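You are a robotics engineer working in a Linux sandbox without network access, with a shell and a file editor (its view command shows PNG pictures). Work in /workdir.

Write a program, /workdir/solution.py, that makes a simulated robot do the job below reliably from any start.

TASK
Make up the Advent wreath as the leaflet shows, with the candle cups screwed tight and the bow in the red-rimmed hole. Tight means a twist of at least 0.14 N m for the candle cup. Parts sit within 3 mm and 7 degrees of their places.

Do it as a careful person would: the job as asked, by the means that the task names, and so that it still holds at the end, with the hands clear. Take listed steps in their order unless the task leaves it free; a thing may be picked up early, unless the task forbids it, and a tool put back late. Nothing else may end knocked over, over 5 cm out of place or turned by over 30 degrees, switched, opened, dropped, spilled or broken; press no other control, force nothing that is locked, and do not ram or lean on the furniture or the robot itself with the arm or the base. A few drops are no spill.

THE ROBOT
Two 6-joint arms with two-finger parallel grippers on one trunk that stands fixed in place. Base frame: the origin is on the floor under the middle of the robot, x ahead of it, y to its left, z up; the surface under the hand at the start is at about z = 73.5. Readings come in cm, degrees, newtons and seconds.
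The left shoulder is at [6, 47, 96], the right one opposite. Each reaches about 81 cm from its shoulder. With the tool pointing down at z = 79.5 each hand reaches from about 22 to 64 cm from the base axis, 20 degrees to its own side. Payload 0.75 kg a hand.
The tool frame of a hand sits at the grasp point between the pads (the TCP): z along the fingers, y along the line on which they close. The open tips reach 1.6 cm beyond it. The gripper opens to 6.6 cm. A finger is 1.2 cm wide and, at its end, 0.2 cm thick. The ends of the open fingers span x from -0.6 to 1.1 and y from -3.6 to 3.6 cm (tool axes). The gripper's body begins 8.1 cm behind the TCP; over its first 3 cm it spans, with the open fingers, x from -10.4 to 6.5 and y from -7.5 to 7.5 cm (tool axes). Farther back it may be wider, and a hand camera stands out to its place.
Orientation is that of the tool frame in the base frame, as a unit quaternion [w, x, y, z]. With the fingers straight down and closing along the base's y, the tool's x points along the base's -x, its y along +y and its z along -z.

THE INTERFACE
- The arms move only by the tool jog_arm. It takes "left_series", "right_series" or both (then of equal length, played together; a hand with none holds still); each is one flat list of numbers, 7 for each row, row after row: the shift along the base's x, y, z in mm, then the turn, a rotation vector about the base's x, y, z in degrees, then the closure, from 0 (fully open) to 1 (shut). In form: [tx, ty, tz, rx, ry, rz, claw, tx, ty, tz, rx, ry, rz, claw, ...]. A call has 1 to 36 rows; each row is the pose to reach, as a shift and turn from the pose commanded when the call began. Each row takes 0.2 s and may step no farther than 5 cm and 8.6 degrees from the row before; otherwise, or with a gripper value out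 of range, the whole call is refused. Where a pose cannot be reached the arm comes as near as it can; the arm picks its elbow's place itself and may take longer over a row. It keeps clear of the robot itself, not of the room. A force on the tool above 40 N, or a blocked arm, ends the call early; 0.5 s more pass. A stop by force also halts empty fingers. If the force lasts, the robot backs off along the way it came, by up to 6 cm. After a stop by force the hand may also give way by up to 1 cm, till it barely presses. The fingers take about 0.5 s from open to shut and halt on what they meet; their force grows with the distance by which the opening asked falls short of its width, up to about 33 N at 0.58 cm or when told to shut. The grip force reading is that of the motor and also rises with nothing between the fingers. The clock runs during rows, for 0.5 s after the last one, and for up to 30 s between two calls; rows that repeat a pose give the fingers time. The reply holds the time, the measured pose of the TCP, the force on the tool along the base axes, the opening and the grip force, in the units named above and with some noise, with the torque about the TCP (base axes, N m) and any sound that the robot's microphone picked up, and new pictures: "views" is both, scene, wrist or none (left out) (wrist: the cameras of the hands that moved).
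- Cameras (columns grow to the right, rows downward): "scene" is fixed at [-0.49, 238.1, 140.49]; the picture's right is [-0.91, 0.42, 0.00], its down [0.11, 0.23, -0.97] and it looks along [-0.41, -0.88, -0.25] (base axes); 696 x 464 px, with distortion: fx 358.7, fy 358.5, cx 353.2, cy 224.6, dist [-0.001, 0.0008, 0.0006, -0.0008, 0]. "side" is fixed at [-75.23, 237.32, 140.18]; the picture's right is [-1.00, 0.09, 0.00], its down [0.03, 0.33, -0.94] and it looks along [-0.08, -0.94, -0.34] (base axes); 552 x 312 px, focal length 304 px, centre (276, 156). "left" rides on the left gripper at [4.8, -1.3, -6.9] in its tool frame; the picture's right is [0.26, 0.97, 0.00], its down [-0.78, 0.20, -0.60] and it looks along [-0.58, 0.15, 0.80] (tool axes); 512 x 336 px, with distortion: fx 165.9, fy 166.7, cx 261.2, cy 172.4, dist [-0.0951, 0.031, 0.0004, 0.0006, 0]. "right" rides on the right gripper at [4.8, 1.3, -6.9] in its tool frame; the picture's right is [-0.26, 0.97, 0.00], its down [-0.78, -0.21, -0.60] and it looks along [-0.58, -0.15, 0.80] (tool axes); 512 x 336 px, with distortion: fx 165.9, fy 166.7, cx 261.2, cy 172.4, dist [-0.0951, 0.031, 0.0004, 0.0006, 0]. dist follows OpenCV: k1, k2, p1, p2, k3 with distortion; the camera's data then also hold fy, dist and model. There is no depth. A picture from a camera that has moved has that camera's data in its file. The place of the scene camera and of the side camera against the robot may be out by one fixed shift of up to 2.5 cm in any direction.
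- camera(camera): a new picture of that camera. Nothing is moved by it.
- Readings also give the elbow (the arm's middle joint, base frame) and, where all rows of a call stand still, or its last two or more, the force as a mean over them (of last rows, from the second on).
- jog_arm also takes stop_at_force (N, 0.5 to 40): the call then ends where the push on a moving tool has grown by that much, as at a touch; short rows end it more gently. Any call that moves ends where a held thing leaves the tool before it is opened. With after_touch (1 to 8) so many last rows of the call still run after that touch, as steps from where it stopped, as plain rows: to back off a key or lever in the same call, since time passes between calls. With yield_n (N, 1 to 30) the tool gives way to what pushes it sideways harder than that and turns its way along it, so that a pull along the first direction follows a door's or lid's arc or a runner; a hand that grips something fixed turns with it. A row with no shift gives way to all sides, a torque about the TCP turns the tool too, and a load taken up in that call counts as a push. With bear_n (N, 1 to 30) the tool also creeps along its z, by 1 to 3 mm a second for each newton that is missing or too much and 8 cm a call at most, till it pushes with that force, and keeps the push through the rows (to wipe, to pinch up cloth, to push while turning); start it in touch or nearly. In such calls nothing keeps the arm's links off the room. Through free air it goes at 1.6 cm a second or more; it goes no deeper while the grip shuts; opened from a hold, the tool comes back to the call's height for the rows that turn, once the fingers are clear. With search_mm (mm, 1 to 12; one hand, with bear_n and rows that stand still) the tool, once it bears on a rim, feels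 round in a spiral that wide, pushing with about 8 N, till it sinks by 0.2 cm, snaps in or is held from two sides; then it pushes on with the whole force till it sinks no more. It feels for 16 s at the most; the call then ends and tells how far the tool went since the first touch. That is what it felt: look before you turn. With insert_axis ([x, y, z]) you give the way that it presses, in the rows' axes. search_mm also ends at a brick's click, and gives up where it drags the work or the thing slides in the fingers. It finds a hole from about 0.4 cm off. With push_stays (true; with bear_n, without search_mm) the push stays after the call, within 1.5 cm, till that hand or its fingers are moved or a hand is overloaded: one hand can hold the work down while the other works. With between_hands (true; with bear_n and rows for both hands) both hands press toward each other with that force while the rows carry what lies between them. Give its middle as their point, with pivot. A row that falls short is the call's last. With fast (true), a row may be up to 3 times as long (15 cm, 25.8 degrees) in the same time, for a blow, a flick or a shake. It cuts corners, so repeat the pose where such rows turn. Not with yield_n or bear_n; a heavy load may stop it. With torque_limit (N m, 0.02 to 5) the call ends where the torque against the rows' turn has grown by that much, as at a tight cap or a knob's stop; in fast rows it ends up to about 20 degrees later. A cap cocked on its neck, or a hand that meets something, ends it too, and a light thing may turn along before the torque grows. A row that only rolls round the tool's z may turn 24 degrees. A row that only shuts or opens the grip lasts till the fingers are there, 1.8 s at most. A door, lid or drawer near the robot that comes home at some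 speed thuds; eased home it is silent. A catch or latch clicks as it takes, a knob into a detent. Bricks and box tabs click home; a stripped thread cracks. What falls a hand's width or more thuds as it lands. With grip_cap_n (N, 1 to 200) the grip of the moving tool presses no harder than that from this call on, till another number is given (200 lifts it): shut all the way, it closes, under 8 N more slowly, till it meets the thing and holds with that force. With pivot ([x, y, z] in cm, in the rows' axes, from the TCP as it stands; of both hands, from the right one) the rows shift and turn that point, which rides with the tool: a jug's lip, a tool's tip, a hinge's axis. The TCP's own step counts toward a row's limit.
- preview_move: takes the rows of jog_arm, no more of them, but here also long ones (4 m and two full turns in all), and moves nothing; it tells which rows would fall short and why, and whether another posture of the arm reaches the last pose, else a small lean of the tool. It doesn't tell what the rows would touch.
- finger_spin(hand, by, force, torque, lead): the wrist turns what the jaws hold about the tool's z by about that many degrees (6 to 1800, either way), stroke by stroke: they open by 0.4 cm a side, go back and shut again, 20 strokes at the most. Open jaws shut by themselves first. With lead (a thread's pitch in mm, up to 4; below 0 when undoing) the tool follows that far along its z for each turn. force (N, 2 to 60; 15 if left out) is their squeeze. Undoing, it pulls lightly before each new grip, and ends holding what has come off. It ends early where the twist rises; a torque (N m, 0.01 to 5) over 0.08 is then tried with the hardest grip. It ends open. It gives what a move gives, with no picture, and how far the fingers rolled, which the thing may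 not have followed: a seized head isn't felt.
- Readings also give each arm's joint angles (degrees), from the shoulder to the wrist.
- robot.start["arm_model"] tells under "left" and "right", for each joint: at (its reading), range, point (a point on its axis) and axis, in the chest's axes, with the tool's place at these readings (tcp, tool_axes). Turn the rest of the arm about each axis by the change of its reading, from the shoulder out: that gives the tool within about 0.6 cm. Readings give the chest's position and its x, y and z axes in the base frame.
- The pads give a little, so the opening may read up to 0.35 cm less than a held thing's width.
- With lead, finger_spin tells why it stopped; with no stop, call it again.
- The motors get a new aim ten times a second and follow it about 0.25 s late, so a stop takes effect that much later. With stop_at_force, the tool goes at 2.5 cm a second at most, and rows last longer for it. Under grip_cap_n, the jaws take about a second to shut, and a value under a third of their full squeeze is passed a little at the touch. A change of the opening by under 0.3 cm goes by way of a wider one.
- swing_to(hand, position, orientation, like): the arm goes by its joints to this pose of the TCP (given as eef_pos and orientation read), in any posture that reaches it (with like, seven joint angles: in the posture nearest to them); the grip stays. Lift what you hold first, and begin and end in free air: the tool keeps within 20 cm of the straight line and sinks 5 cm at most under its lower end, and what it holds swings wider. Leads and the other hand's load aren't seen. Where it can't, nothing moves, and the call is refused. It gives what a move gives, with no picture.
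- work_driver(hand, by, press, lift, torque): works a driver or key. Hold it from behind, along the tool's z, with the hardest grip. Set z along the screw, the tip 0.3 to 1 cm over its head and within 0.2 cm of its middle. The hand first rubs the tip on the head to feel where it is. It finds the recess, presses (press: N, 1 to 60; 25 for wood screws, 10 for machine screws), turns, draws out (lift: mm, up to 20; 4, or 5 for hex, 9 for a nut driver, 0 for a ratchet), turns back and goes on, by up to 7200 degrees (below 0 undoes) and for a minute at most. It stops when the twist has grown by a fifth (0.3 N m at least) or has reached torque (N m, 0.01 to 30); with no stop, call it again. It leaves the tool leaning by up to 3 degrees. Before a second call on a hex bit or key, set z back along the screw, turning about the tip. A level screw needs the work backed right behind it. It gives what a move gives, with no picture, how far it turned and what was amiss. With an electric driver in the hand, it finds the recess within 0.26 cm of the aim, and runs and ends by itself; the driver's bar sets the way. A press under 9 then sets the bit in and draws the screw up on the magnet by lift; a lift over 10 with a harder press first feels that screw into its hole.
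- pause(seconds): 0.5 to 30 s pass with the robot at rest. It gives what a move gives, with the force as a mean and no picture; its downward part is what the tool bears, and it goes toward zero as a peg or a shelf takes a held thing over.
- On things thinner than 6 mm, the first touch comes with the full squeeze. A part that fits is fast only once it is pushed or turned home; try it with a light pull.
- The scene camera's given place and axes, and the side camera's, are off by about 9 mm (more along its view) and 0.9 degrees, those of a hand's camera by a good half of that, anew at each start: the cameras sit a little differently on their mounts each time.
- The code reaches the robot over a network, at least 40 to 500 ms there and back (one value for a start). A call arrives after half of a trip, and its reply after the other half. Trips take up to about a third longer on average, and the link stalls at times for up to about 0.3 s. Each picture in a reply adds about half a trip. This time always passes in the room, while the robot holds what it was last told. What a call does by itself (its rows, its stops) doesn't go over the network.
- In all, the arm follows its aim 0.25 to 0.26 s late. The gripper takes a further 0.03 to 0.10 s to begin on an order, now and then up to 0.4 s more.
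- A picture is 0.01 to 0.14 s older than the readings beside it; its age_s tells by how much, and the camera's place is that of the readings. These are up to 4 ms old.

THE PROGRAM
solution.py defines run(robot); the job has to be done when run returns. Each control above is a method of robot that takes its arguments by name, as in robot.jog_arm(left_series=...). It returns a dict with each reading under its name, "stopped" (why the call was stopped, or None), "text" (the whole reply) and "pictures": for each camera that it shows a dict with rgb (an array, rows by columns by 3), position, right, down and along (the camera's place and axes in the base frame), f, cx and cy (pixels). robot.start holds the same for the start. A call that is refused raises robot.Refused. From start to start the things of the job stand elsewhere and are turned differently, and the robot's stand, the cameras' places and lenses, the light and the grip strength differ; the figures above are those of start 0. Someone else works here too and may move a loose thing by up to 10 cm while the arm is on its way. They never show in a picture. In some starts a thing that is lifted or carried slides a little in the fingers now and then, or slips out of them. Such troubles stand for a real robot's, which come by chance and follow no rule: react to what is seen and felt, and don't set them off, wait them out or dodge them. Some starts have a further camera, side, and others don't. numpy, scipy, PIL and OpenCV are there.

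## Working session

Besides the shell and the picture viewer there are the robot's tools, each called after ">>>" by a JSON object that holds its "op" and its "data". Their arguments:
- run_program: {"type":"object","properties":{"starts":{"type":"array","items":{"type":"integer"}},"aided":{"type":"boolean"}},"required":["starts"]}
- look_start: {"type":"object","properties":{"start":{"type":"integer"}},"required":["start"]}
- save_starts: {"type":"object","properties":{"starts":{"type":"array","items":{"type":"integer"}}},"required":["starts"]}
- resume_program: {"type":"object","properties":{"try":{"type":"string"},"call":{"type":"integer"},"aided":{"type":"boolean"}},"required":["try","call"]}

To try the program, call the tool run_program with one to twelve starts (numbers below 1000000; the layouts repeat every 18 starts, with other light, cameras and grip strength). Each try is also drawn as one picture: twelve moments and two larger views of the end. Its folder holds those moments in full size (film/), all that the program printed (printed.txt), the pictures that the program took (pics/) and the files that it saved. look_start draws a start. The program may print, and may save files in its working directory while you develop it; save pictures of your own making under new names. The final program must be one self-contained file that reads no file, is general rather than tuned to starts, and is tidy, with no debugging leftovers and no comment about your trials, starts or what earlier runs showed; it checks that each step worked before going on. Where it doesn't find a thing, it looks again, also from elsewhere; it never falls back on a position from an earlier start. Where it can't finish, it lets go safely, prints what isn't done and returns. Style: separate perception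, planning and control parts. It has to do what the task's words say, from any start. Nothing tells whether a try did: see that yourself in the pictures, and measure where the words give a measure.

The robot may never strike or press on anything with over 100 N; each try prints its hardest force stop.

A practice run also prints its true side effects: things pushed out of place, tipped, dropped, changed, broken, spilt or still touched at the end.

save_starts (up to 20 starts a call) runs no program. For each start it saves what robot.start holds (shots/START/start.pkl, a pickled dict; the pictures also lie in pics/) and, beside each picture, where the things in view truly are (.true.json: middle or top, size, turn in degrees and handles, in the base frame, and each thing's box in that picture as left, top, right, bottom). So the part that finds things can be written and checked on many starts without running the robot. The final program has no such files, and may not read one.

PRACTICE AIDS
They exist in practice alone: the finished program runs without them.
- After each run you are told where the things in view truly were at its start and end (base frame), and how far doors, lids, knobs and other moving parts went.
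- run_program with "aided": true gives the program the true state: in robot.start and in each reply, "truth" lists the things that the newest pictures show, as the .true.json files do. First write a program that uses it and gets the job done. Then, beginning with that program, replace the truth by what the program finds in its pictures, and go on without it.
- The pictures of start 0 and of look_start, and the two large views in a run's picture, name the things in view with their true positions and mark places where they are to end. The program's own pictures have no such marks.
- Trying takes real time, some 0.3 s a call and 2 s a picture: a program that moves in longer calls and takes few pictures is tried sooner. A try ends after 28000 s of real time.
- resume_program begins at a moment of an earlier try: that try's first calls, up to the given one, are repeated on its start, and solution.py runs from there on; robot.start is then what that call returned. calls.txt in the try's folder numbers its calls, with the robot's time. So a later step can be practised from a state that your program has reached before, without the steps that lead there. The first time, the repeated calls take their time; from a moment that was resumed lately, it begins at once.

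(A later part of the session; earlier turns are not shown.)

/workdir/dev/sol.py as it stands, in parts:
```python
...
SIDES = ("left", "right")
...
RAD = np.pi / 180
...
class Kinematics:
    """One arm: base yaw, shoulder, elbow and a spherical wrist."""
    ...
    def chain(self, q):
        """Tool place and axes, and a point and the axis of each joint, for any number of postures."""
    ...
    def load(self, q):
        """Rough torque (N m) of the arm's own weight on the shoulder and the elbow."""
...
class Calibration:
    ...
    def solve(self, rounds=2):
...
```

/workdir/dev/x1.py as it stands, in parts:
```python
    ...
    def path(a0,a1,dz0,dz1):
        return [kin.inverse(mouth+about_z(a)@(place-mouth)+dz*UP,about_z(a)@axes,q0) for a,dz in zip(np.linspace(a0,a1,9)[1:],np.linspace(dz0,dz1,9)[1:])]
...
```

```bash
cd /workdir; grep -v "travel" runs/020_start3/dev.log | cut -c1-230
```

```text
[42] survey 40 Counter() #0
[42] STEP 1 cup 
[45]   inspect cup [27.54 22.73 76.55] [ 0.03 -0.05  0.17] 0 0.83 #1
[45]   move left 0.40 [0.  0.  0.6] [-0.  0. -1.] None 
[46]   pregrasp [ 0.02 -0.03  0.01] 0.75 #2
[48]   at [ 0.13 -0.08  0.04] [-4.3  5.   3.3] 
[49]   gap 2.60 19.80 
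[54]     site [-0.08  0.01 -0.02] [ 0.13 -0.04 -0.05] [0.98 0.94] #3
[54]     held foot [-0.07  0.24 -0.25] tilt 6.60 q 0.70 offset [-0.07  0.01 -0.07] #4
[56]     site [-0.09  0.02 -0.01] [ 0.15 -0.04 -0.05] [1.01 0.92] #5
[56]     held foot [-0.02  0.05 -0.03] tilt 2.00 q 0.69 offset [-0.08  0.02 -0.06] #6
[56]     miss [-2.06  0.18 -1.86] 
[59]     approach [ 0.02  0.02 -0.03] 
[60]       lower 0.25 0.18 [32.14  8.85 78.45] [-3.9  6.1  0.8] 2.60 
[61]       lower 0.50 0.40 [32.17  8.78 78.23] [-3.7  4.4  1.9] 2.60 
[62]       lower 0.75 0.58 [32.29  8.61 78.05] [-0.8  1.2  2.2] 2.60 
[63]       lower 1.00 0.77 [32.25  8.65 77.86] [0.1 0.6 4.4] 2.60 
[64]       lower 1.25 0.77 [32.26  8.65 77.86] [-1.4  3.7  6. ] 2.60 
[64]     cup sunk 0.19 
[65]      start [ 0.45 -0.26  2.98] [-0.9  3.4  5.2] [0.25, 0.1, -0.04] ([32.8, 8.2, 79.9], 120.0, 7) ([41.1, 0.0, 76.3], -90.0, 0) 
[65]     range -60 90 
[67]      turned -59 True [ 0.18 -0.62  2.96] [-4.8  6.9  4.7] [-0.01, -0.03, 0.12] ([32.5, 8.0, 79.9], 60.0, 7) ([41.1, 0.0, 76.3], -90.0, 0) 
[73]      turned -149 True [ 0.04 -0.63  2.52] [-4.9  7.   1.4] [-0.08, -0.03, 0.1] ([42.1, 7.0, 76.2], 166.0, 52) ([41.1, 0.0, 76.3], -90.0, 0) 
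[79]      turned -149 True [-0.02 -0.61  2.15] [-5.5  6.2  1.3] [-0.13, -0.05, 0.1] ([42.1, 7.0, 76.2], 166.0, 52) ([41.1, 0.0, 76.3], -90.0, 0) 
[85]      turned -149 True [ 0.1  -0.56  1.82] [-5.3  7.9  1.9] [-0.1, -0.03, 0.11] ([42.1, 7.0, 76.2], 166.0, 52) ([41.1, 0.0, 76.3], -90.0, 0) 
[91]      turned -149 True [-0.01 -0.63  1.36] [-0.5  3.3  1.1] [0.1, 0.09, 0.14] ([42.1, 7.0, 76.2], 166.0, 52) ([41.1, 0.0, 76.3], -90.0, 0) 
[97]      turned -148 True [1.16 0.68 0.82] [-7.6 11.4  3.6] [-0.02, -0.1, 0.15] ([42.1, 7.0, 76.2], 166.0, 52) ([41.5, 0.5, 76.3], -93.0, 0) 
[101]       !! left joints allow a turn about the tool's z of: [300.0, -40.0] / stopped in row 5 (left hand): the held thing left the tool; the commanded pose is now the measured one 
[102]      turned -16 False [0.69 0.32 0.83] [ 3.  -3.3 -0.7] [0.08, 0.11, -0.04] ([42.1, 7.0, 76.2], 166.0, 52) ([41.5, 0.6, 76.3], -93.0, 0) 
[105]   confirm [0.27 0.96 0.19] 68.30 -0.34 #7
[105] STEP 5 cup 
[110]   inspect cup [53.63 47.12 75.28] [-0.23 -0.03  0.1 ] 60 0.87 #8
[110]   move left 1.80 [-0.12  0.    1.04] [ 0.21  0.   -0.98] None 
[112]   pregrasp [ 0.04 -0.    0.02] 0.89 #9
[114]   at [-0.24 -0.03 -0.14] [1.2 1.3 2.8] 
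[115]   gap 2.54 19.00 
[121]     site [ 0.79  0.11 -0.08] [ 0.23 -0.02  0.38] [0.95 0.73] #10
[121]     held foot [0.01 0.22 0.24] tilt 3.90 q 0.71 offset [0.8  0.1  0.02] #11
[123]     site [ 0.79  0.12 -0.15] [ 0.23 -0.02  0.37] [1.   0.74] #12
[123]     held foot [ 0.01 -0.04 -0.  ] tilt 0.50 q 0.59 offset [0.83 0.1  0.01] #13
[123]     miss [-0.01 -2.02 -1.95] 
[141]     approach [-0.24  0.08 -0.29] 
[142]       lower 0.25 0.21 [50.29  9.18 78.75] [ 7.6 -6.7 -0.5] 2.47 
[143]       lower 0.50 0.58 [50.15  9.26 78.38] [10.2 -7.5 -1. ] 2.47 
[144]       lower 0.75 0.60 [50.18  9.25 78.36] [-3.5  1.6  0.1] 2.47 
[145]       lower 1.00 0.57 [50.3   9.17 78.39] [ 2.1 -2.1  0.2] 2.47 
[146]       lower 1.25 0.58 [50.33  9.16 78.38] [-5.8  3.7  1.4] 2.47 
[146]     cup sunk -0.26 
[147]      start [ 0.38 -0.41  3.32] [-1.7  0.2  1.8] [0.1, 0.08, 0.03] ([50.8, 8.5, 80.0], 35.0, 3) ([41.5, 0.6, 76.3], -93.0, 0) 
[147]     range -30 15 
[149]      turned -29 True [ 0.26 -0.59  3.11] [-12.7   9.6   1.7] [-0.06, -0.09, 0.12] ([50.9, 8.3, 79.8], 6.0, 3) ([41.5, 0.6, 76.3], -93.0, 0) 
[154]      turned -45 True [-0.23 -0.57  3.02] [-14.   10.5   4.6] [0.05, 0.03, 0.18] ([50.5, 8.6, 79.4], -19.0, 0) ([41.6, 0.6, 76.3], -93.0, 0) 
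[159]      turned -45 True [-0.32 -0.69  2.93] [-16.7  13.    4.8] [-0.09, -0.13, 0.24] ([50.5, 8.6, 79.3], -57.0, 0) ([41.6, 0.6, 76.3], -93.0, 0) 
[163]       !! left joints allow a turn about the tool's z of: [290.0, -60.0] / stopped in row 6 (left hand): the held thing left the tool; the commanded pose is now the measured one 
[164]      turned -27 False [-0.38 -1.69  2.99] [ 9.4 -8.2  1.6] [0.03, 0.13, -0.11] ([50.5, 8.7, 79.3], -46.0, 0) ([41.6, 0.7, 76.3], -93.0, 0) 
[167]   confirm [0.84 0.15 0.27] 4.90 0.82 #14
[167] STEP 0 bow 
[171]   inspect bow [ 35.64 -30.85  76.65] [-0.02 -0.02 -0.07] 43 0.74 #15
[171]   move right 1.20 [0.08 0.   0.38] [-0.71  0.   -0.71] None 
[172]   pregrasp [ 0.04 -0.02 -0.02] 0.34 #16
[174]   at [0.1  0.05 0.04] [ 1.7 -0.6  2.9] 
[175]   gap 5.27 24.80 
[180]     site [0.66 0.57 0.46] [-0.12  0.98 -0.37] [0.88 0.59] #17
[180]     held foot [-0.37 -0.17  0.1 ] tilt 7.70 q 0.74 offset [ 0.45  1.19 -0.  ] #18
[182]     site [0.73 0.6  0.4 ] [-0.12  0.97 -0.36] [0.75 0.57] #19
[182]     held foot [ 0.02 -0.07 -0.03] tilt 0.90 q 0.70 offset [ 0.48  1.18 -0.  ] #20
[182]     miss [ 0.11  0.11 -1.73] 
[198]     approach [-0.08 -0.18 -0.1 ] 
[199]     site [0.05 0.18 0.26] [-0.11  1.05 -0.43] [0.4  0.58] #21
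[199]     held foot [-0.01  0.01 -0.25] tilt 5.50 q 0.55 offset [-0.32  0.99 -0.2 ] #22
[201]     site [0.73 0.47 0.37] [-0.13  1.07 -0.4 ] [0.75 0.61] #23
[201]     held foot [-0.01  0.09  0.2 ] tilt 4.10 q 0.64 offset [ 0.44  1.24 -0.05] #24
[203]     site [0.77 0.6  0.37] [-0.14  1.08 -0.4 ] [0.78 0.57] #25
[203]     held foot [ 0.02 -0.05  0.  ] tilt 0.30 q 0.67 offset [ 0.46  1.25 -0.06] #26
[203]     miss [-0.07  0.15 -1.83] 
[218]     approach [-0.03 -0.09 -0.05] 
[219]     site [-0.02  0.12  0.25] [-0.15  0.34  0.04] [0.45 0.39] #27
[219]     held foot [-0.04  0.08  0.08] tilt 3.30 q 0.61 offset [-0.15  0.4   0.1 ] #28
[219]     miss [-0.61 -1.01 -0.53] 
[229]     approach [ 0.03  0.01 -0.02] 
[230]       lower 0.25 0.23 [28.66  0.73 77.75] [-4.4 -5.9  3.2] 5.25 
[231]       lower 0.50 0.43 [28.67  0.76 77.55] [-3.6 -4.7  2.8] 5.25 
[232]       lower 0.75 0.58 [28.69  0.82 77.4 ] [-5.9 -6.6  5.8] 5.25 
[233]       lower 1.00 0.59 [28.7   0.87 77.39] [-5.1 -7.8  7.6] 5.25 
[235]     site [0.76 0.46 0.35] [-0.12  1.01 -0.39] [0.76 0.56] #29
[235]     held foot [ 0.02 -0.03  0.07] tilt 2.40 q 0.63 offset [ 0.47  1.21 -0.02] #30
[235]     miss [ 0.7   0.75 -0.86] 
[239]     approach [0.04 0.03 0.06] 
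[240]     site [0.78 0.51 0.27] [-0.05  0.26 -0.06] [0.65 0.43] #31
[240]     held foot [ 0.01  0.05 -0.1 ] tilt 1.60 q 0.67 offset [0.74 0.59 0.24] #32
[240]     miss [ 0.29 -0.64 -0.13] 
[255]     approach [ 0.01  0.03 -0.01] 
[256]       lower 0.25 0.10 [29.62  0.96 78.02] [-1.6 -3.5  3.6] 5.25 
[257]       lower 0.50 0.28 [29.56  1.01 77.83] [-1.9 -3.3  3.4] 5.25 
[258]       lower 0.75 0.70 [29.52  0.97 77.42] [-4.  -5.1  3. ] 5.25 
[259]       lower 1.00 0.79 [29.51  1.   77.33] [-6.2 -8.4  6.5] 5.25 
[260]       lower 1.25 0.80 [29.52  1.05 77.32] [ -5.7 -10.    8.3] 5.25 
[262]     site [0.1  0.23 0.34] [-0.03  0.17 -0.05] [0.43 0.34] #33
[262]     held foot [-0.06  0.14  0.02] tilt 4.50 q 0.62 offset [0.02 0.4  0.25] #34
[264]     site [0.71 0.6  0.42] [-0.14  1.08 -0.4 ] [0.87 0.62] #35
[264]     held foot [ 0.06 -0.21  0.1 ] tilt 0.80 q 0.68 offset [ 0.43  1.25 -0.05] #36
[264]     miss [ 0.26  0.91 -2.27] 
[277]     approach [0.12 0.09 0.07] 
[278]     site [-0.09 -0.08 -0.07] [-0.08  0.97 -0.43] [0.41 0.53] #37
[278]     held foot [ 0.03 -0.12  0.04] tilt 1.90 q 0.55 offset [-0.44  0.65 -0.48] #38
[278]     miss [-0.78 -0.39 -0.96] 
[287]     approach [-0.03  0.01 -0.06] 
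[288]       lower 0.25 0.01 [28.45  1.06 77.43] [-3.9 -5.4  6. ] 5.25 
[289]       lower 0.50 0.01 [28.47  1.15 77.44] [-3.2 -5.9  8.1] 5.25 
[291]     site [0.72 0.5  0.39] [-0.14  1.05 -0.4 ] [0.77 0.58] #39
[291]     held foot [-0.06  0.13  0.01] tilt 1.20 q 0.71 offset [ 0.44  1.23 -0.05] #40
[291]     miss [ 1.07  0.36 -0.95] 
[301]     approach [ 0.03  0.01 -0.05] 
[301]   TROUBLE the bow won't go in 
[303] STEP 0 bow 
[330] search None 24 Counter() #41
[332]   inspect bow [29.29  1.61 78.25] [-0.04  0.02 -0.08] 0 0.86 #42
[332]   move right 5.00 [0.08 0.   0.38] [-0.71  0.   -0.71] None 
[334]   pregrasp [0.06 0.06 0.1 ] 0.50 #43
[336]   at [ 0.03 -0.13 -0.16] [-3.  -5.1  5.4] 
[337]   gap 5.31 24.60 
[341]     site [0.7  0.57 0.45] [-0.19  0.82 -0.53] [0.87 0.62] #44
[341]     held foot [-0.17  0.37  0.2 ] tilt 2.70 q 0.75 offset [ 0.45  1.26 -0.04] #45
[341]     miss [ 0.46  0.94 -2.02] 
[350]     approach [0.03 0.   0.08] 
[351]     site [0.76 0.56 0.34] [-0.18  0.88 -0.6 ] [0.59 0.64] #46
[351]     held foot [-0.03 -0.01 -0.04] tilt 1.80 q 0.70 offset [ 0.44  1.28 -0.1 ] #47
[351]     miss [ 0.04  0.03 -0.49] 
[355]     approach [ 0.05  0.01 -0.01] 
[356]       lower 0.25 0.32 [29.2   1.56 77.45] [-2.  -2.5  2.7] 5.31 
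[357]       lower 0.50 0.44 [29.16  1.61 77.33] [-1.4 -4.1  5.6] 5.31 
[358]       lower 0.75 0.44 [29.16  1.66 77.34] [-1.7 -4.7  7.5] 5.31 
[359]       lower 1.00 0.44 [29.12  1.76 77.34] [-0.7 -3.6  8.8] 5.31 
[361]     site [0.71 0.57 0.4 ] [-0.16  0.82 -0.56] [0.68 0.6 ] #48
[361]     held foot [ 0.07 -0.05  0.03] tilt 0.50 q 0.72 offset [ 0.42  1.24 -0.05] #49
[361]     miss [ 0.19 -0.08 -0.94] 
[374]     approach [0.08 0.05 0.04] 
[375]     site [0.82 0.59 0.36] [-0.2   0.88 -0.56] [0.61 0.64] #50
[375]     held foot [-0.03  0.02  0.03] tilt 1.60 q 0.80 offset [ 0.5   1.3  -0.08] #51
[375]     miss [ 0.19  0.09 -0.57] 
[385]     approach [ 0.01 -0.01  0.02] 
[386]       lower 0.25 0.32 [29.29  1.54 77.45] [-0.5 -0.3  2.4] 5.30 
[387]       lower 0.50 0.38 [29.23  1.61 77.39] [ 1.1 -0.4  3.2] 5.30 
[388]       lower 0.75 0.40 [29.22  1.68 77.37] [-5.1 -8.3  7.8] 5.30 
[390]     site [0.8  0.62 0.38] [-0.21  0.89 -0.55] [0.6  0.64] #52
[390]     held foot [ 0.01 -0.03  0.02] tilt 1.30 q 0.77 offset [ 0.48  1.31 -0.07] #53
[390]     miss [ 0.13 -0.01 -0.73] 
[400]     approach [0.04 0.14 0.09] 
[401]     site [-0.19  0.03  0.19] [-0.22  0.96 -0.61] [0.3 0.6] #54
[401]     held foot [ 0.06 -0.3   0.04] tilt 5.10 q 0.57 offset [-0.58  0.82 -0.31] #55
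[403]     site [0.67 0.46 0.43] [-0.21  0.85 -0.52] [0.83 0.61] #56
[403]     held foot [ 0.02 -0.02 -0.02] tilt 1.70 q 0.76 offset [ 0.43  1.26 -0.05] #57
[403]     miss [ 1.16  0.54 -1.17] 
[407]     approach [-0.03  0.01 -0.03] 
[408]     site [0.75 0.55 0.35] [-0.24  0.95 -0.58] [0.58 0.66] #58
[408]     held foot [-0.06  0.09  0.03] tilt 0.80 q 0.75 offset [ 0.39  1.34 -0.1 ] #59
[408]     miss [-0.01  0.   -0.66] 
[409]       lower 0.25 0.28 [29.26  1.71 77.59] [-5.6 -6.6  3.4] 5.27 
[410]       lower 0.50 0.50 [29.25  1.74 77.37] [-3.8 -5.   3.4] 5.27 
[411]       lower 0.75 0.69 [29.27  1.76 77.18] [-3.2 -3.8  3.8] 5.27 
[412]       lower 1.00 0.97 [29.27  1.74 76.9 ] [-4.7 -6.7  4.1] 5.27 
[413]       lower 1.25 1.22 [29.28  1.76 76.65] [-5.1 -5.7  3.7] 5.27 
[414]       lower 0.25 0.30 [29.28  1.76 76.35] [-4.9 -4.7  4.2] 5.27 
[415]       lower 0.50 0.58 [29.29  1.78 76.07] [-2.9 -5.5  5.1] 5.27 
[416]       lower 0.75 0.57 [29.3   1.81 76.08] [-0.4 -1.1  4.5] 5.27 
[417]       lower 1.00 0.77 [29.29  1.82 75.88] [-1.  -2.7  4.3] 5.27 
[418]       lower 1.25 1.02 [29.29  1.8  75.63] [-1.6 -3.1  4. ] 5.27 
[419]       lower 1.50 1.39 [29.29  1.77 75.26] [-4.  -5.9  5.6] 5.27 
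[420]       lower 1.75 1.40 [29.3   1.81 75.25] [-3.6 -5.5  6.2] 5.27 
[421]       lower 2.00 1.40 [29.32  1.85 75.25] [-5.5 -8.4 10.2] 5.27 
[422]       lower 2.25 1.42 [29.31  1.85 75.23] [-3.3 -8.5 12.6] 5.27 
[425]   confirm [0.34 1.39 0.14] 3.50 0.53 #60
[425] STEP 9 cone 
[429]   inspect cone [ 47.43 -52.23  74.95] [0.08 0.05 0.13] 94 0.66 #61
[429]   move right 2.20 [0.19 0.   0.93] [-0.79  0.   -0.62] None 
[430]   pregrasp [ 0.05  0.   -0.01] 0.69 #62
[432]   at [ 0.02 -0.4  -0.15] [ 0.5 -1.   2.9] 
[433]   gap 2.85 25.10 
[439]     site [ 0.11  0.22 -0.19] [-0.35  0.21 -0.08] [0.99 0.94] #63
[439]     held foot [-0.16  0.25 -0.24] tilt 1.20 q 0.65 offset [-0.14  0.59  0.08] #64
[439]     miss [-0.01  0.28 -1.54] 
[443]     approach [-0.01 -0.01  0.03] 
[444]     site [ 0.14  0.19 -0.17] [-0.33  0.26 -0.17] [0.92 0.85] #65
[444]     held foot [ 0.02 -0.05  0.03] tilt 2.00 q 0.65 offset [-0.13  0.59  0.08] #66
[444]     miss [-0.02  0.04 -0.55] 
[456]     approach [ 0.   -0.04  0.02] 
[457]       lower 0.25 0.14 [45.42 -9.87 77.78] [-1.7 -1.6  3.4] 2.85 
[458]       lower 0.50 0.33 [45.4  -9.9  77.59] [-3.1 -1.6  3.7] 2.85 
[459]       lower 0.75 0.51 [45.43 -9.9  77.42] [-0.3  0.5  2.9] 2.85 
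[460]       lower 1.00 0.61 [45.46 -9.9  77.32] [-0.2 -0.8  4.9] 2.85 
[462]     site [ 0.11  0.21 -0.2 ] [-0.37  0.25 -0.13] [0.93 0.9 ] #67
[462]     held foot [ 0.03 -0.04  0.02] tilt 1.40 q 0.67 offset [-0.16  0.61  0.07] #68
[462]     miss [-0.04  0.05 -0.85] 
[471]     approach [-0.01  0.03  0.08] 
[472]     site [ 0.16  0.21 -0.17] [-0.38  0.3  -0.2 ] [0.9 0.7] #69
[472]     held foot [ 0.03 -0.01 -0.08] tilt 0.90 q 0.68 offset [-0.14  0.65  0.11] #70
[472]     miss [-0.01  0.07 -0.36] 
[487]     approach [ 0.02 -0.05  0.04] 
[488]       lower 0.25 0.03 [45.41 -9.79 77.9 ] [-1.6 -0.9  2.7] 2.85 
[489]       lower 0.50 0.31 [45.41 -9.85 77.63] [-1.2 -1.2  2.6] 2.85 
[490]       lower 0.75 0.70 [45.38 -9.95 77.23] [ -6.6 -10.5   3.2] 2.85 
[491]       lower 1.00 0.88 [ 45.4  -10.01  77.06] [-6.4 -9.7  3.1] 2.85 
[492]       lower 1.25 1.19 [45.43 -9.95 76.75] [-0.4 -0.5  2.3] 2.85 
[493]       lower 0.25 0.17 [ 45.43 -10.    76.58] [-3.7 -5.7  3.3] 2.85 
[494]       lower 0.50 0.50 [ 45.41 -10.01  76.25] [-5.3 -6.4  3.2] 2.85 
[495]       lower 0.75 0.62 [45.42 -9.97 76.13] [-0.6  0.1  1.9] 2.85 
[496]       lower 1.00 0.86 [45.46 -9.99 75.89] [-2.2 -3.6  3.1] 2.85 
[497]       lower 1.25 1.10 [45.46 -9.97 75.64] [-6.1 -9.7  3.9] 2.85 
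[498]       lower 1.50 1.17 [45.46 -9.98 75.57] [-3.3 -2.   5.8] 2.85 
[499]       lower 1.75 1.31 [45.47 -9.95 75.44] [ -8.5 -10.7   8.3] 2.85 
[500]       lower 2.00 1.37 [45.48 -9.96 75.38] [-4.5 -4.5  7.6] 2.85 
[503]   confirm [0.08 0.24 0.39] 30.70 0.42 #71
[503] END calls 503 pics 154 wall 1194 cpu 46 
```

```bash
cd /workdir/dev; cat > calls.py <<'E'
from sol import *
import pickle
np.set_printoptions(precision=2,suppress=True,linewidth=220)
def stream(f):
    out=[]
    with open(f,'rb') as h:
        while True:
            try: out.append(pickle.load(h))
            except EOFError: return out
ST=pickle.load(open('/workdir/shots/0/start.pkl','rb'))
KIN={s:Kinematics(ST,s) for s in SIDES}
def joints(r,s):
    q=np.array(r[s+'_joint angles'],float)[Kinematics.MOVING]
    place,_,piv,sp=KIN[s].chain(q); J=np.cross(sp,place-piv).T*RAD; miss=np.array(r[s+'_eef_pos'])-place
    return q+J.T@np.linalg.solve(J@J.T+0.1*np.eye(3),miss)
def tau(r,s):
    q=joints(r,s); place,_,piv,sp=KIN[s].chain(q)
    return np.cross(sp,place-piv)@np.array(r[s+'_wrist_force'])/100+sp@np.array(r[s+'_wrist_torque'])
def show(C,a,b,s):
    for n,name,kw,r,*_ in C[a-1:b]:
        p=C[n-2][3]; ser=kw.get(s+'_series')
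        if ser is None: continue
        row=np.array(ser[-7:-1]); q0=joints(p,s); place,_,piv,sp=KIN[s].chain(q0)
        J=np.vstack([np.cross(sp,place-piv).T*RAD*10,sp.T]); dq=np.linalg.solve(J,row)
        f=lambda v,k='%5.2f':' '.join(k%x for x in v)
        print(n,len(ser)//7,'cmd',f(row[:3],'%5.1f'),'got',f(10*(np.array(r[s+'_eef_pos'])-p[s+'_eef_pos']),'%5.1f'),'| dqc',f(dq[:5]),'| dq',f((joints(r,s)-q0)[:5]),'| tau',f(tau(r,s)[:5]))
    print(q0)
E
python3 - <<'E'
import sys; sys.path.insert(0,'/workdir/dev')
from calls import *
C=stream('/workdir/runs/020_start3/calls.pkl')
show(C,57,64,'left'); show(C,124,146,'left'); show(C,352,359,'right'); show(C,473,500,'right')
E
```

```text
57 5 cmd -20.7   1.4  -3.3 got -20.2   6.0  -5.7 | dqc  1.82 -2.22  4.76  0.24 -3.03 | dq  1.48 -2.49  5.80  0.33 -3.90 | tau -0.29  0.20  1.97 -0.39  1.30
58 2 cmd  -0.4  -2.3  -4.4 got  -0.8  -1.3  -5.1 | dqc  0.21  0.71 -0.28  0.03 -0.45 | dq  0.19  0.72 -0.16 -0.01 -0.38 | tau  0.41  0.80  2.86 -0.18  1.75
59 2 cmd   0.2  -1.8  -1.6 got   0.1  -2.9  -2.0 | dqc  0.12  0.42 -0.39 -0.01 -0.04 | dq  0.22  0.56 -0.57 -0.02 -0.04 | tau -0.17  0.56  2.63 -0.33  1.68
60 2 cmd  -0.0  -0.0  -2.5 got   0.2  -0.1  -1.8 | dqc  0.00  0.26  0.09  0.04 -0.35 | dq -0.03  0.23 -0.00  0.09 -0.25 | tau  0.02  0.74  2.53 -0.28  1.53
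61 2 cmd  -0.0  -0.0  -2.5 got   0.3  -0.8  -2.2 | dqc -0.00  0.26  0.09  0.04 -0.35 | dq  0.03  0.30 -0.05  0.01 -0.33 | tau  0.37  0.00  1.68 -0.09  1.22
62 2 cmd  -0.0  -0.0  -2.5 got   1.0  -1.4  -1.7 | dqc  0.00  0.26  0.09  0.04 -0.35 | dq  0.00  0.22  0.02  0.10 -0.69 | tau  0.04 -0.71  0.07 -0.03  0.38
63 2 cmd  -0.0  -0.0  -2.5 got  -0.3   0.2  -1.9 | dqc -0.00  0.27  0.09  0.05 -0.35 | dq  0.01  0.26 -0.04  0.01 -0.01 | tau -0.19 -1.82 -0.80 -0.04  0.22
64 2 cmd  -0.0  -0.0  -2.5 got   0.1   0.0   0.0 | dqc  0.00  0.27  0.08  0.05 -0.34 | dq -0.01  0.00 -0.01 -0.00 -0.00 | tau -0.39 -2.04  0.07 -0.15  0.91
[53.08 32.58 91.67  9.4  51.09 47.7 ]
124 7 cmd   1.9 -25.8   9.4 got  -0.5 -25.9  -6.4 | dqc  1.94  2.89 -7.32 -0.23  2.90 | dq  2.05  4.96 -8.36 -0.29  3.01 | tau -0.32 -0.93 -4.10  0.11 -3.79
125 2 cmd  -0.2   3.2  -4.5 got   0.2   3.3  -4.7 | dqc -0.23 -0.43  1.72  0.09 -1.24 | dq -0.26 -0.27  1.46  0.08 -1.10 | tau -0.97 -0.80 -3.96 -0.08 -3.65
126 2 cmd  -0.3   1.5  -2.0 got  -0.6   1.8  -2.6 | dqc -0.10 -0.23  0.82  0.04 -0.57 | dq -0.13 -0.30  1.11  0.12 -0.78 | tau -0.24 -0.76 -3.92  0.16 -3.57
127 2 cmd   0.2   0.3  -0.1 got   0.0   0.1   0.2 | dqc -0.04  0.00  0.02  0.01 -0.02 | dq -0.01 -0.02  0.00 -0.00  0.01 | tau -0.20  0.03 -3.50  0.11 -3.53
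128 2 cmd   0.2   0.2  -0.3 got   0.6   0.8   0.1 | dqc -0.03  0.01  0.03  0.01 -0.04 | dq -0.10 -0.06  0.09  0.00 -0.03 | tau -0.51  0.03 -2.91 -0.04 -2.94
129 2 cmd  -0.2  -0.4  -0.4 got   0.1   0.0   0.2 | dqc  0.05  0.05 -0.02 -0.00 -0.04 | dq -0.01 -0.01 -0.01 -0.00 -0.00 | tau -0.34 -0.44 -3.04  0.05 -2.86
130 5 cmd   0.4  -4.7   7.3 got   1.5  -5.0   7.8 | dqc  0.33  0.39 -2.19 -0.09  1.64 | dq  0.35  0.77 -3.02 -0.31  2.10 | tau -0.15 -0.34 -2.55  0.20 -2.52
131 2 cmd  -1.3   2.6  -5.1 got  -1.4   2.6  -5.0 | dqc -0.12 -0.56  2.08  0.09 -1.48 | dq -0.09 -0.35  1.64 -0.00 -1.08 | tau -0.98 -0.19 -3.71 -0.06 -3.71
132 2 cmd  -0.5   1.2  -2.5 got  -0.6   0.8  -3.5 | dqc -0.06 -0.19  0.86  0.04 -0.65 | dq -0.01 -0.12  0.92 -0.00 -0.87 | tau -0.54 -0.78 -3.87  0.07 -3.52
133 2 cmd  -0.1   0.8   0.0 got  -0.3   0.7   1.2 | dqc -0.06 -0.19  0.36  0.02 -0.17 | dq -0.03 -0.31  0.36 -0.01 -0.04 | tau -0.43 -0.25 -3.80  0.12 -3.70
134 2 cmd   0.2   0.2  -1.0 got   0.8   0.4   0.1 | dqc -0.03  0.07  0.05  0.01 -0.11 | dq -0.08 -0.07  0.12  0.01 -0.20 | tau -0.34 -0.53 -3.60  0.06 -3.34
135 2 cmd  -0.5  -0.1  -1.0 got  -1.1   1.0  -2.6 | dqc  0.04 -0.03  0.26  0.01 -0.23 | dq -0.03 -0.10  0.69  0.09 -0.41 | tau -0.28  0.42 -3.22  0.06 -3.41
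136 5 cmd   1.4  -5.1   9.1 got   2.0  -6.5   8.2 | dqc  0.33  0.72 -3.20 -0.21  2.49 | dq  0.37  1.18 -3.91 -0.18  2.60 | tau -0.84 -0.52 -3.68 -0.07 -3.60
137 2 cmd  -1.0   3.1  -4.1 got  -2.4   4.6  -4.1 | dqc -0.18 -0.65  2.08  0.09 -1.38 | dq -0.20 -1.19  3.13  0.10 -1.87 | tau -0.53 -0.33 -3.65  0.03 -3.52
138 2 cmd   0.6   0.5  -2.0 got   0.2  -0.1  -0.3 | dqc -0.08  0.17  0.06  0.02 -0.21 | dq -0.00 -0.02  0.10  0.00 -0.19 | tau -0.29  0.30 -2.31  0.04 -2.48
139 2 cmd   0.5   0.7  -2.0 got   0.1   0.2   0.2 | dqc -0.09  0.10  0.19  0.03 -0.27 | dq -0.04 -0.07  0.09  0.09 -0.03 | tau  0.69  1.68  0.93  0.15  0.09
140 2 cmd   0.5   0.6  -2.2 got   1.5   1.3   0.1 | dqc -0.08  0.14  0.14  0.02 -0.27 | dq -0.19 -0.01  0.01  0.00 -0.09 | tau  0.23  0.37 -0.20  0.10 -0.35
141 2 cmd  -0.8  -0.4  -2.2 got   1.2  -1.1   0.2 | dqc  0.08  0.05  0.34  0.01 -0.40 | dq  0.02  0.03 -0.08  0.00 -0.39 | tau -0.08 -0.44 -2.13  0.11 -1.90
142 2 cmd  -0.0  -0.0  -2.5 got   0.2   0.1  -2.0 | dqc  0.00  0.17  0.16  0.02 -0.32 | dq -0.01  0.06  0.30 -0.00 -0.48 | tau -0.07 -0.97 -2.39  0.09 -1.89
143 2 cmd  -0.0  -0.0  -2.5 got  -1.1   0.7  -3.8 | dqc -0.00  0.17  0.15  0.02 -0.32 | dq -0.01  0.02  0.68  0.10 -0.53 | tau -0.79 -1.06 -2.94 -0.04 -2.38
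144 2 cmd  -0.0  -0.0  -2.5 got   0.2   0.0  -0.1 | dqc -0.00  0.18  0.14  0.02 -0.32 | dq -0.01 -0.03  0.10 -0.00 -0.18 | tau  0.61  0.55  1.05  0.11  0.82
145 2 cmd  -0.0  -0.0  -2.5 got   0.9  -0.6   0.4 | dqc -0.00  0.18  0.14  0.02 -0.32 | dq -0.00  0.01 -0.06 -0.00 -0.26 | tau  0.07 -0.43 -0.75  0.05 -0.49
146 2 cmd  -0.0  -0.0  -2.5 got   0.4  -0.2  -0.1 | dqc  0.00  0.18  0.14  0.02 -0.32 | dq -0.01 -0.01  0.05  0.00 -0.14 | tau  0.56  0.26  1.52  0.13  1.44
[ 38.68  54.29  49.45   9.39  69.16 126.3 ]
352 7 cmd   4.9  -0.2   5.6 got   7.2   1.0   8.2 | dqc -0.49 -0.16 -1.04 -0.99  1.06 | dq -0.60 -0.17 -1.54 -1.08  1.21 | tau -0.60 -1.44 -1.14  0.39 -0.14
353 2 cmd  -4.1  -0.7  -4.5 got  -5.9  -2.0  -6.1 | dqc  0.31  0.04  1.02  0.78 -0.74 | dq  0.45 -0.02  1.33  0.48 -0.88 | tau -0.16 -1.39 -1.37  0.47 -0.16
354 2 cmd  -0.6   0.9  -0.9 got  -0.5   0.4  -1.2 | dqc  0.13  0.15 -0.08  0.09 -0.12 | dq  0.06  0.14 -0.04  0.02 -0.03 | tau  0.33 -0.90  0.16  0.04  0.60
355 2 cmd  -0.3   0.9  -0.2 got  -0.8   0.9  -0.2 | dqc  0.09  0.09 -0.14  0.00 -0.04 | dq  0.15  0.02  0.04  0.18 -0.20 | tau -0.57 -1.35 -1.18  0.35 -0.15
356 2 cmd  -0.0  -0.0  -2.5 got  -0.3  -0.3  -3.2 | dqc  0.00  0.31 -0.01  0.20 -0.15 | dq -0.01  0.39  0.00  0.20 -0.09 | tau  0.40 -0.83  0.42 -0.09  0.69
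357 2 cmd  -0.0  -0.0  -2.5 got  -0.4   0.4  -1.1 | dqc  0.00  0.31 -0.01  0.20 -0.14 | dq  0.03  0.17  0.01  0.30 -0.08 | tau -0.27 -2.15 -0.05  0.03  0.85
358 2 cmd  -0.0  -0.0  -2.5 got   0.0   0.4   0.0 | dqc -0.00  0.31 -0.02  0.20 -0.14 | dq  0.00  0.03  0.00  0.20 -0.01 | tau -0.24 -2.98 -0.30  0.12  1.08
359 2 cmd  -0.0  -0.0  -2.5 got  -0.3   0.9   0.0 | dqc  0.00  0.31 -0.02  0.20 -0.14 | dq  0.02  0.10  0.00  0.50  0.00 | tau -0.46 -3.85 -1.12  0.40  0.93
[  48.11   41.81   88.62   61.49   52.31 -109.7 ]
473 5 cmd  -2.9   0.3   8.2 got  -3.5  -0.3   7.5 | dqc  0.26 -1.19  0.67  0.19  0.51 | dq  0.34 -1.18  0.92 -0.01  0.51 | tau -1.35  0.51  2.72  0.76  2.63
474 2 cmd   2.0   0.7  -3.4 got   1.8   0.0  -3.6 | dqc -0.14  0.73 -0.77 -0.05 -0.06 | dq -0.16  0.59 -0.42 -0.10 -0.21 | tau -0.92  0.35  2.39  0.72  2.35
475 2 cmd   1.0   0.9  -1.4 got   0.8   1.4  -0.8 | dqc -0.04  0.44 -0.60 -0.01  0.08 | dq  0.00  0.37 -0.59  0.00  0.03 | tau -2.17  0.39  2.77  0.57  2.72
476 2 cmd   0.5  -0.2  -1.0 got   1.0   0.0  -1.1 | dqc -0.06  0.12 -0.04 -0.03 -0.09 | dq -0.10  0.15 -0.12  0.00 -0.15 | tau -0.20 -0.35  0.98  0.39  1.33
477 2 cmd  -0.2  -0.2  -0.2 got   0.1   0.0   0.0 | dqc  0.00 -0.06  0.15 -0.00 -0.06 | dq -0.01  0.03 -0.07  0.01  0.02 | tau -0.66 -0.14  1.18  0.32  1.43
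478 5 cmd  -3.4  -1.1   5.9 got  -4.9  -1.7   7.5 | dqc  0.28 -1.33  1.53 -0.06 -0.02 | dq  0.34 -1.52  1.59  0.10  0.40 | tau -1.95 -0.00  2.11  0.32  2.32
479 2 cmd   2.7   1.0  -4.6 got   2.5   0.8  -5.0 | dqc -0.18  0.99 -1.04 -0.07 -0.09 | dq -0.18  0.96 -0.91 -0.03 -0.18 | tau -1.65  0.56  2.64  0.68  2.50
480 2 cmd   1.4   0.5  -1.8 got   2.5   0.1  -1.4 | dqc -0.10  0.46 -0.55 -0.03 -0.00 | dq -0.21  0.42 -0.58 -0.09 -0.09 | tau -1.55  0.49  2.58  0.71  2.50
481 2 cmd  -0.4   0.3  -1.0 got  -0.1  -0.1  -0.8 | dqc  0.06  0.12 -0.04  0.02 -0.02 | dq -0.00  0.12 -0.07  0.01  0.02 | tau -2.13  0.39  2.62  0.53  2.65
482 2 cmd  -0.4   0.4  -0.4 got   0.1   0.1  -2.1 | dqc  0.06  0.08 -0.08  0.02  0.04 | dq -0.01  0.29 -0.14  0.01 -0.04 | tau -2.00  0.63  2.85  0.58  2.72
483 5 cmd  -3.3  -2.1   7.8 got  -3.9  -1.6   9.5 | dqc  0.17 -1.44  1.33  0.11  0.42 | dq  0.26 -1.93  1.89  0.08  0.02 | tau -0.93 -0.10  2.02  0.54  2.23
484 2 cmd   2.1   1.3  -4.7 got   2.5   1.4  -5.4 | dqc -0.11  0.98 -1.01 -0.04 -0.06 | dq -0.13  1.11 -1.10 -0.11 -0.11 | tau -1.42  0.06  2.53  0.64  2.65
485 2 cmd   0.7   0.5  -1.7 got   0.5   0.9  -1.7 | dqc -0.03  0.36 -0.37 -0.01 -0.01 | dq  0.00  0.41 -0.48  0.01  0.02 | tau -1.93  0.86  2.86  0.70  2.49
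486 2 cmd   0.3  -0.2  -0.6 got  -0.1  -0.2  -0.8 | dqc -0.04  0.06  0.00 -0.02 -0.07 | dq -0.02  0.09 -0.01  0.02 -0.00 | tau -1.14 -0.12  1.76  0.37  2.00
487 2 cmd   0.4   0.0   0.0 got   0.3   0.4  -0.3 | dqc -0.03  0.05 -0.11 -0.01  0.02 | dq -0.01  0.00  0.01  0.00 -0.19 | tau -0.17 -0.59 -0.23 -0.14  0.17
488 2 cmd  -0.0  -0.0  -2.5 got   0.4   0.2  -0.4 | dqc -0.00  0.27 -0.02 -0.01 -0.17 | dq -0.02  0.03 -0.01 -0.01 -0.12 | tau  0.16 -1.01 -0.06 -0.04  0.60
489 2 cmd  -0.0  -0.0  -2.5 got   0.2  -0.4  -2.7 | dqc -0.00  0.27 -0.02 -0.01 -0.17 | dq -0.03  0.30 -0.02 -0.02 -0.12 | tau -0.09 -0.92  0.00 -0.09  0.61
490 2 cmd  -0.0  -0.0  -2.5 got  -0.4  -0.7  -3.9 | dqc  0.00  0.27 -0.02 -0.01 -0.17 | dq  0.02  0.62 -0.28 -0.09  0.21 | tau -1.68  0.13  2.44  0.44  2.40
491 2 cmd  -0.0  -0.0  -2.5 got   0.2  -0.5  -1.7 | dqc  0.00  0.27 -0.03 -0.01 -0.16 | dq -0.02  0.27 -0.09 -0.11  0.02 | tau -1.52  0.21  2.40  0.41  2.41
492 2 cmd  -0.0  -0.0  -2.5 got   0.4   0.6  -3.2 | dqc  0.00  0.28 -0.04 -0.01 -0.16 | dq  0.00  0.43 -0.24 -0.01 -0.17 | tau -0.05 -0.88 -0.15 -0.32  0.45
493 2 cmd  -0.0  -0.0  -2.5 got  -0.1  -0.6  -1.6 | dqc  0.00  0.28 -0.04 -0.01 -0.16 | dq -0.03  0.19 -0.03  0.01 -0.03 | tau -0.95 -0.52  1.17  0.00  1.63
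494 2 cmd  -0.0  -0.0  -2.5 got  -0.2  -0.1  -3.2 | dqc -0.00  0.28 -0.05 -0.01 -0.16 | dq  0.01  0.35 -0.02 -0.01 -0.19 | tau -0.62 -0.20  1.60  0.26  1.85
495 2 cmd  -0.0  -0.0  -2.5 got   0.1   0.3  -1.2 | dqc  0.00  0.28 -0.05 -0.01 -0.16 | dq  0.00  0.10  0.01  0.00 -0.19 | tau  0.23 -0.71 -0.14 -0.10  0.33
496 2 cmd  -0.0  -0.0  -2.5 got   0.4  -0.3  -2.4 | dqc  0.00  0.29 -0.06 -0.01 -0.15 | dq -0.07  0.23 -0.00  0.01 -0.22 | tau -0.65 -0.75  0.58 -0.11  1.13
497 2 cmd  -0.0  -0.0  -2.5 got   0.1   0.3  -2.5 | dqc -0.00  0.29 -0.06 -0.01 -0.15 | dq  0.01  0.31 -0.13 -0.01 -0.14 | tau -1.62 -0.12  2.19  0.31  2.38
498 2 cmd  -0.0  -0.0  -2.5 got  -0.2  -0.1  -0.6 | dqc  0.00  0.29 -0.07 -0.01 -0.15 | dq  0.03  0.07  0.04 -0.08 -0.05 | tau  0.31 -2.11 -0.09 -0.18  1.28
499 2 cmd  -0.0  -0.0  -2.5 got   0.1   0.4  -1.4 | dqc  0.00  0.29 -0.07 -0.01 -0.15 | dq  0.08  0.31 -0.22 -0.21  0.07 | tau -1.08 -1.91  1.87  0.07  3.10
500 2 cmd  -0.0  -0.0  -2.5 got   0.1  -0.1  -0.6 | dqc  0.00  0.29 -0.07 -0.01 -0.15 | dq -0.01  0.08 -0.02 -0.01 -0.01 | tau -0.25 -2.53  0.29 -0.30  1.98
[ 58.11  59.3   57.6  -47.69  85.1  122.  ]
```

```bash
cd /workdir; ls; ls dev src runs; wc -l src/*.py dev/*.py
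```

```text
dev
pics
runs
shots
solution.py
src
start0
view
dev:
build.py
cache.py
cal1.py
cal2.py
cal3.py
cal4.py
cal5.py
calls.py
e1.py
e2.py
e3.py
e4.py
e5.py
e6.py
e7.py
e8.py
e9.py
fake.py
fr.py
kin.py
lib0.py
lst.py
mont.py
plan0.py
rec.py
rep.py
sheet.py
sol.py
t1.py
t2.py
tr.py
viz.py
x1.py

runs:
002_start1
003_start0
004_start0
004_start1
004_start2
005_start2
006_start0
007_start0
008_start0
009_start0
010_start0
011_start0
012_start1
012_start10
012_start16
012_start17
012_start2
012_start4
013_start1
014_start1
015_start15
016_start15
017_start15
018_start15
019_start15
020_start3

src:
10_geometry.py
20_shapes.py
30_calibration.py
40_perception.py
45_world.py
50_planning.py
60_control.py
70_task.py
   227 src/10_geometry.py
   172 src/20_shapes.py
   234 src/30_calibration.py
   297 src/40_perception.py
   106 src/45_world.py
   273 src/50_planning.py
   192 src/60_control.py
   411 src/70_task.py
     8 dev/build.py
    12 dev/cache.py
    59 dev/cal1.py
    42 dev/cal2.py
    48 dev/cal3.py
    37 dev/cal4.py
    16 dev/cal5.py
    27 dev/calls.py
    33 dev/e1.py
    28 dev/e2.py
    40 dev/e3.py
    26 dev/e4.py
    46 dev/e5.py
    44 dev/e6.py
    15 dev/e7.py
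    22 dev/e8.py
    10 dev/e9.py
    12 dev/fake.py
    21 dev/fr.py
    24 dev/kin.py
    34 dev/lib0.py
     6 dev/lst.py
    15 dev/mont.py
    31 dev/plan0.py
    51 dev/rec.py
    28 dev/rep.py
    18 dev/sheet.py
  1914 dev/sol.py
    14 dev/t1.py
    14 dev/t2.py
    40 dev/tr.py
    46 dev/viz.py
    21 dev/x1.py
  4714 total
```

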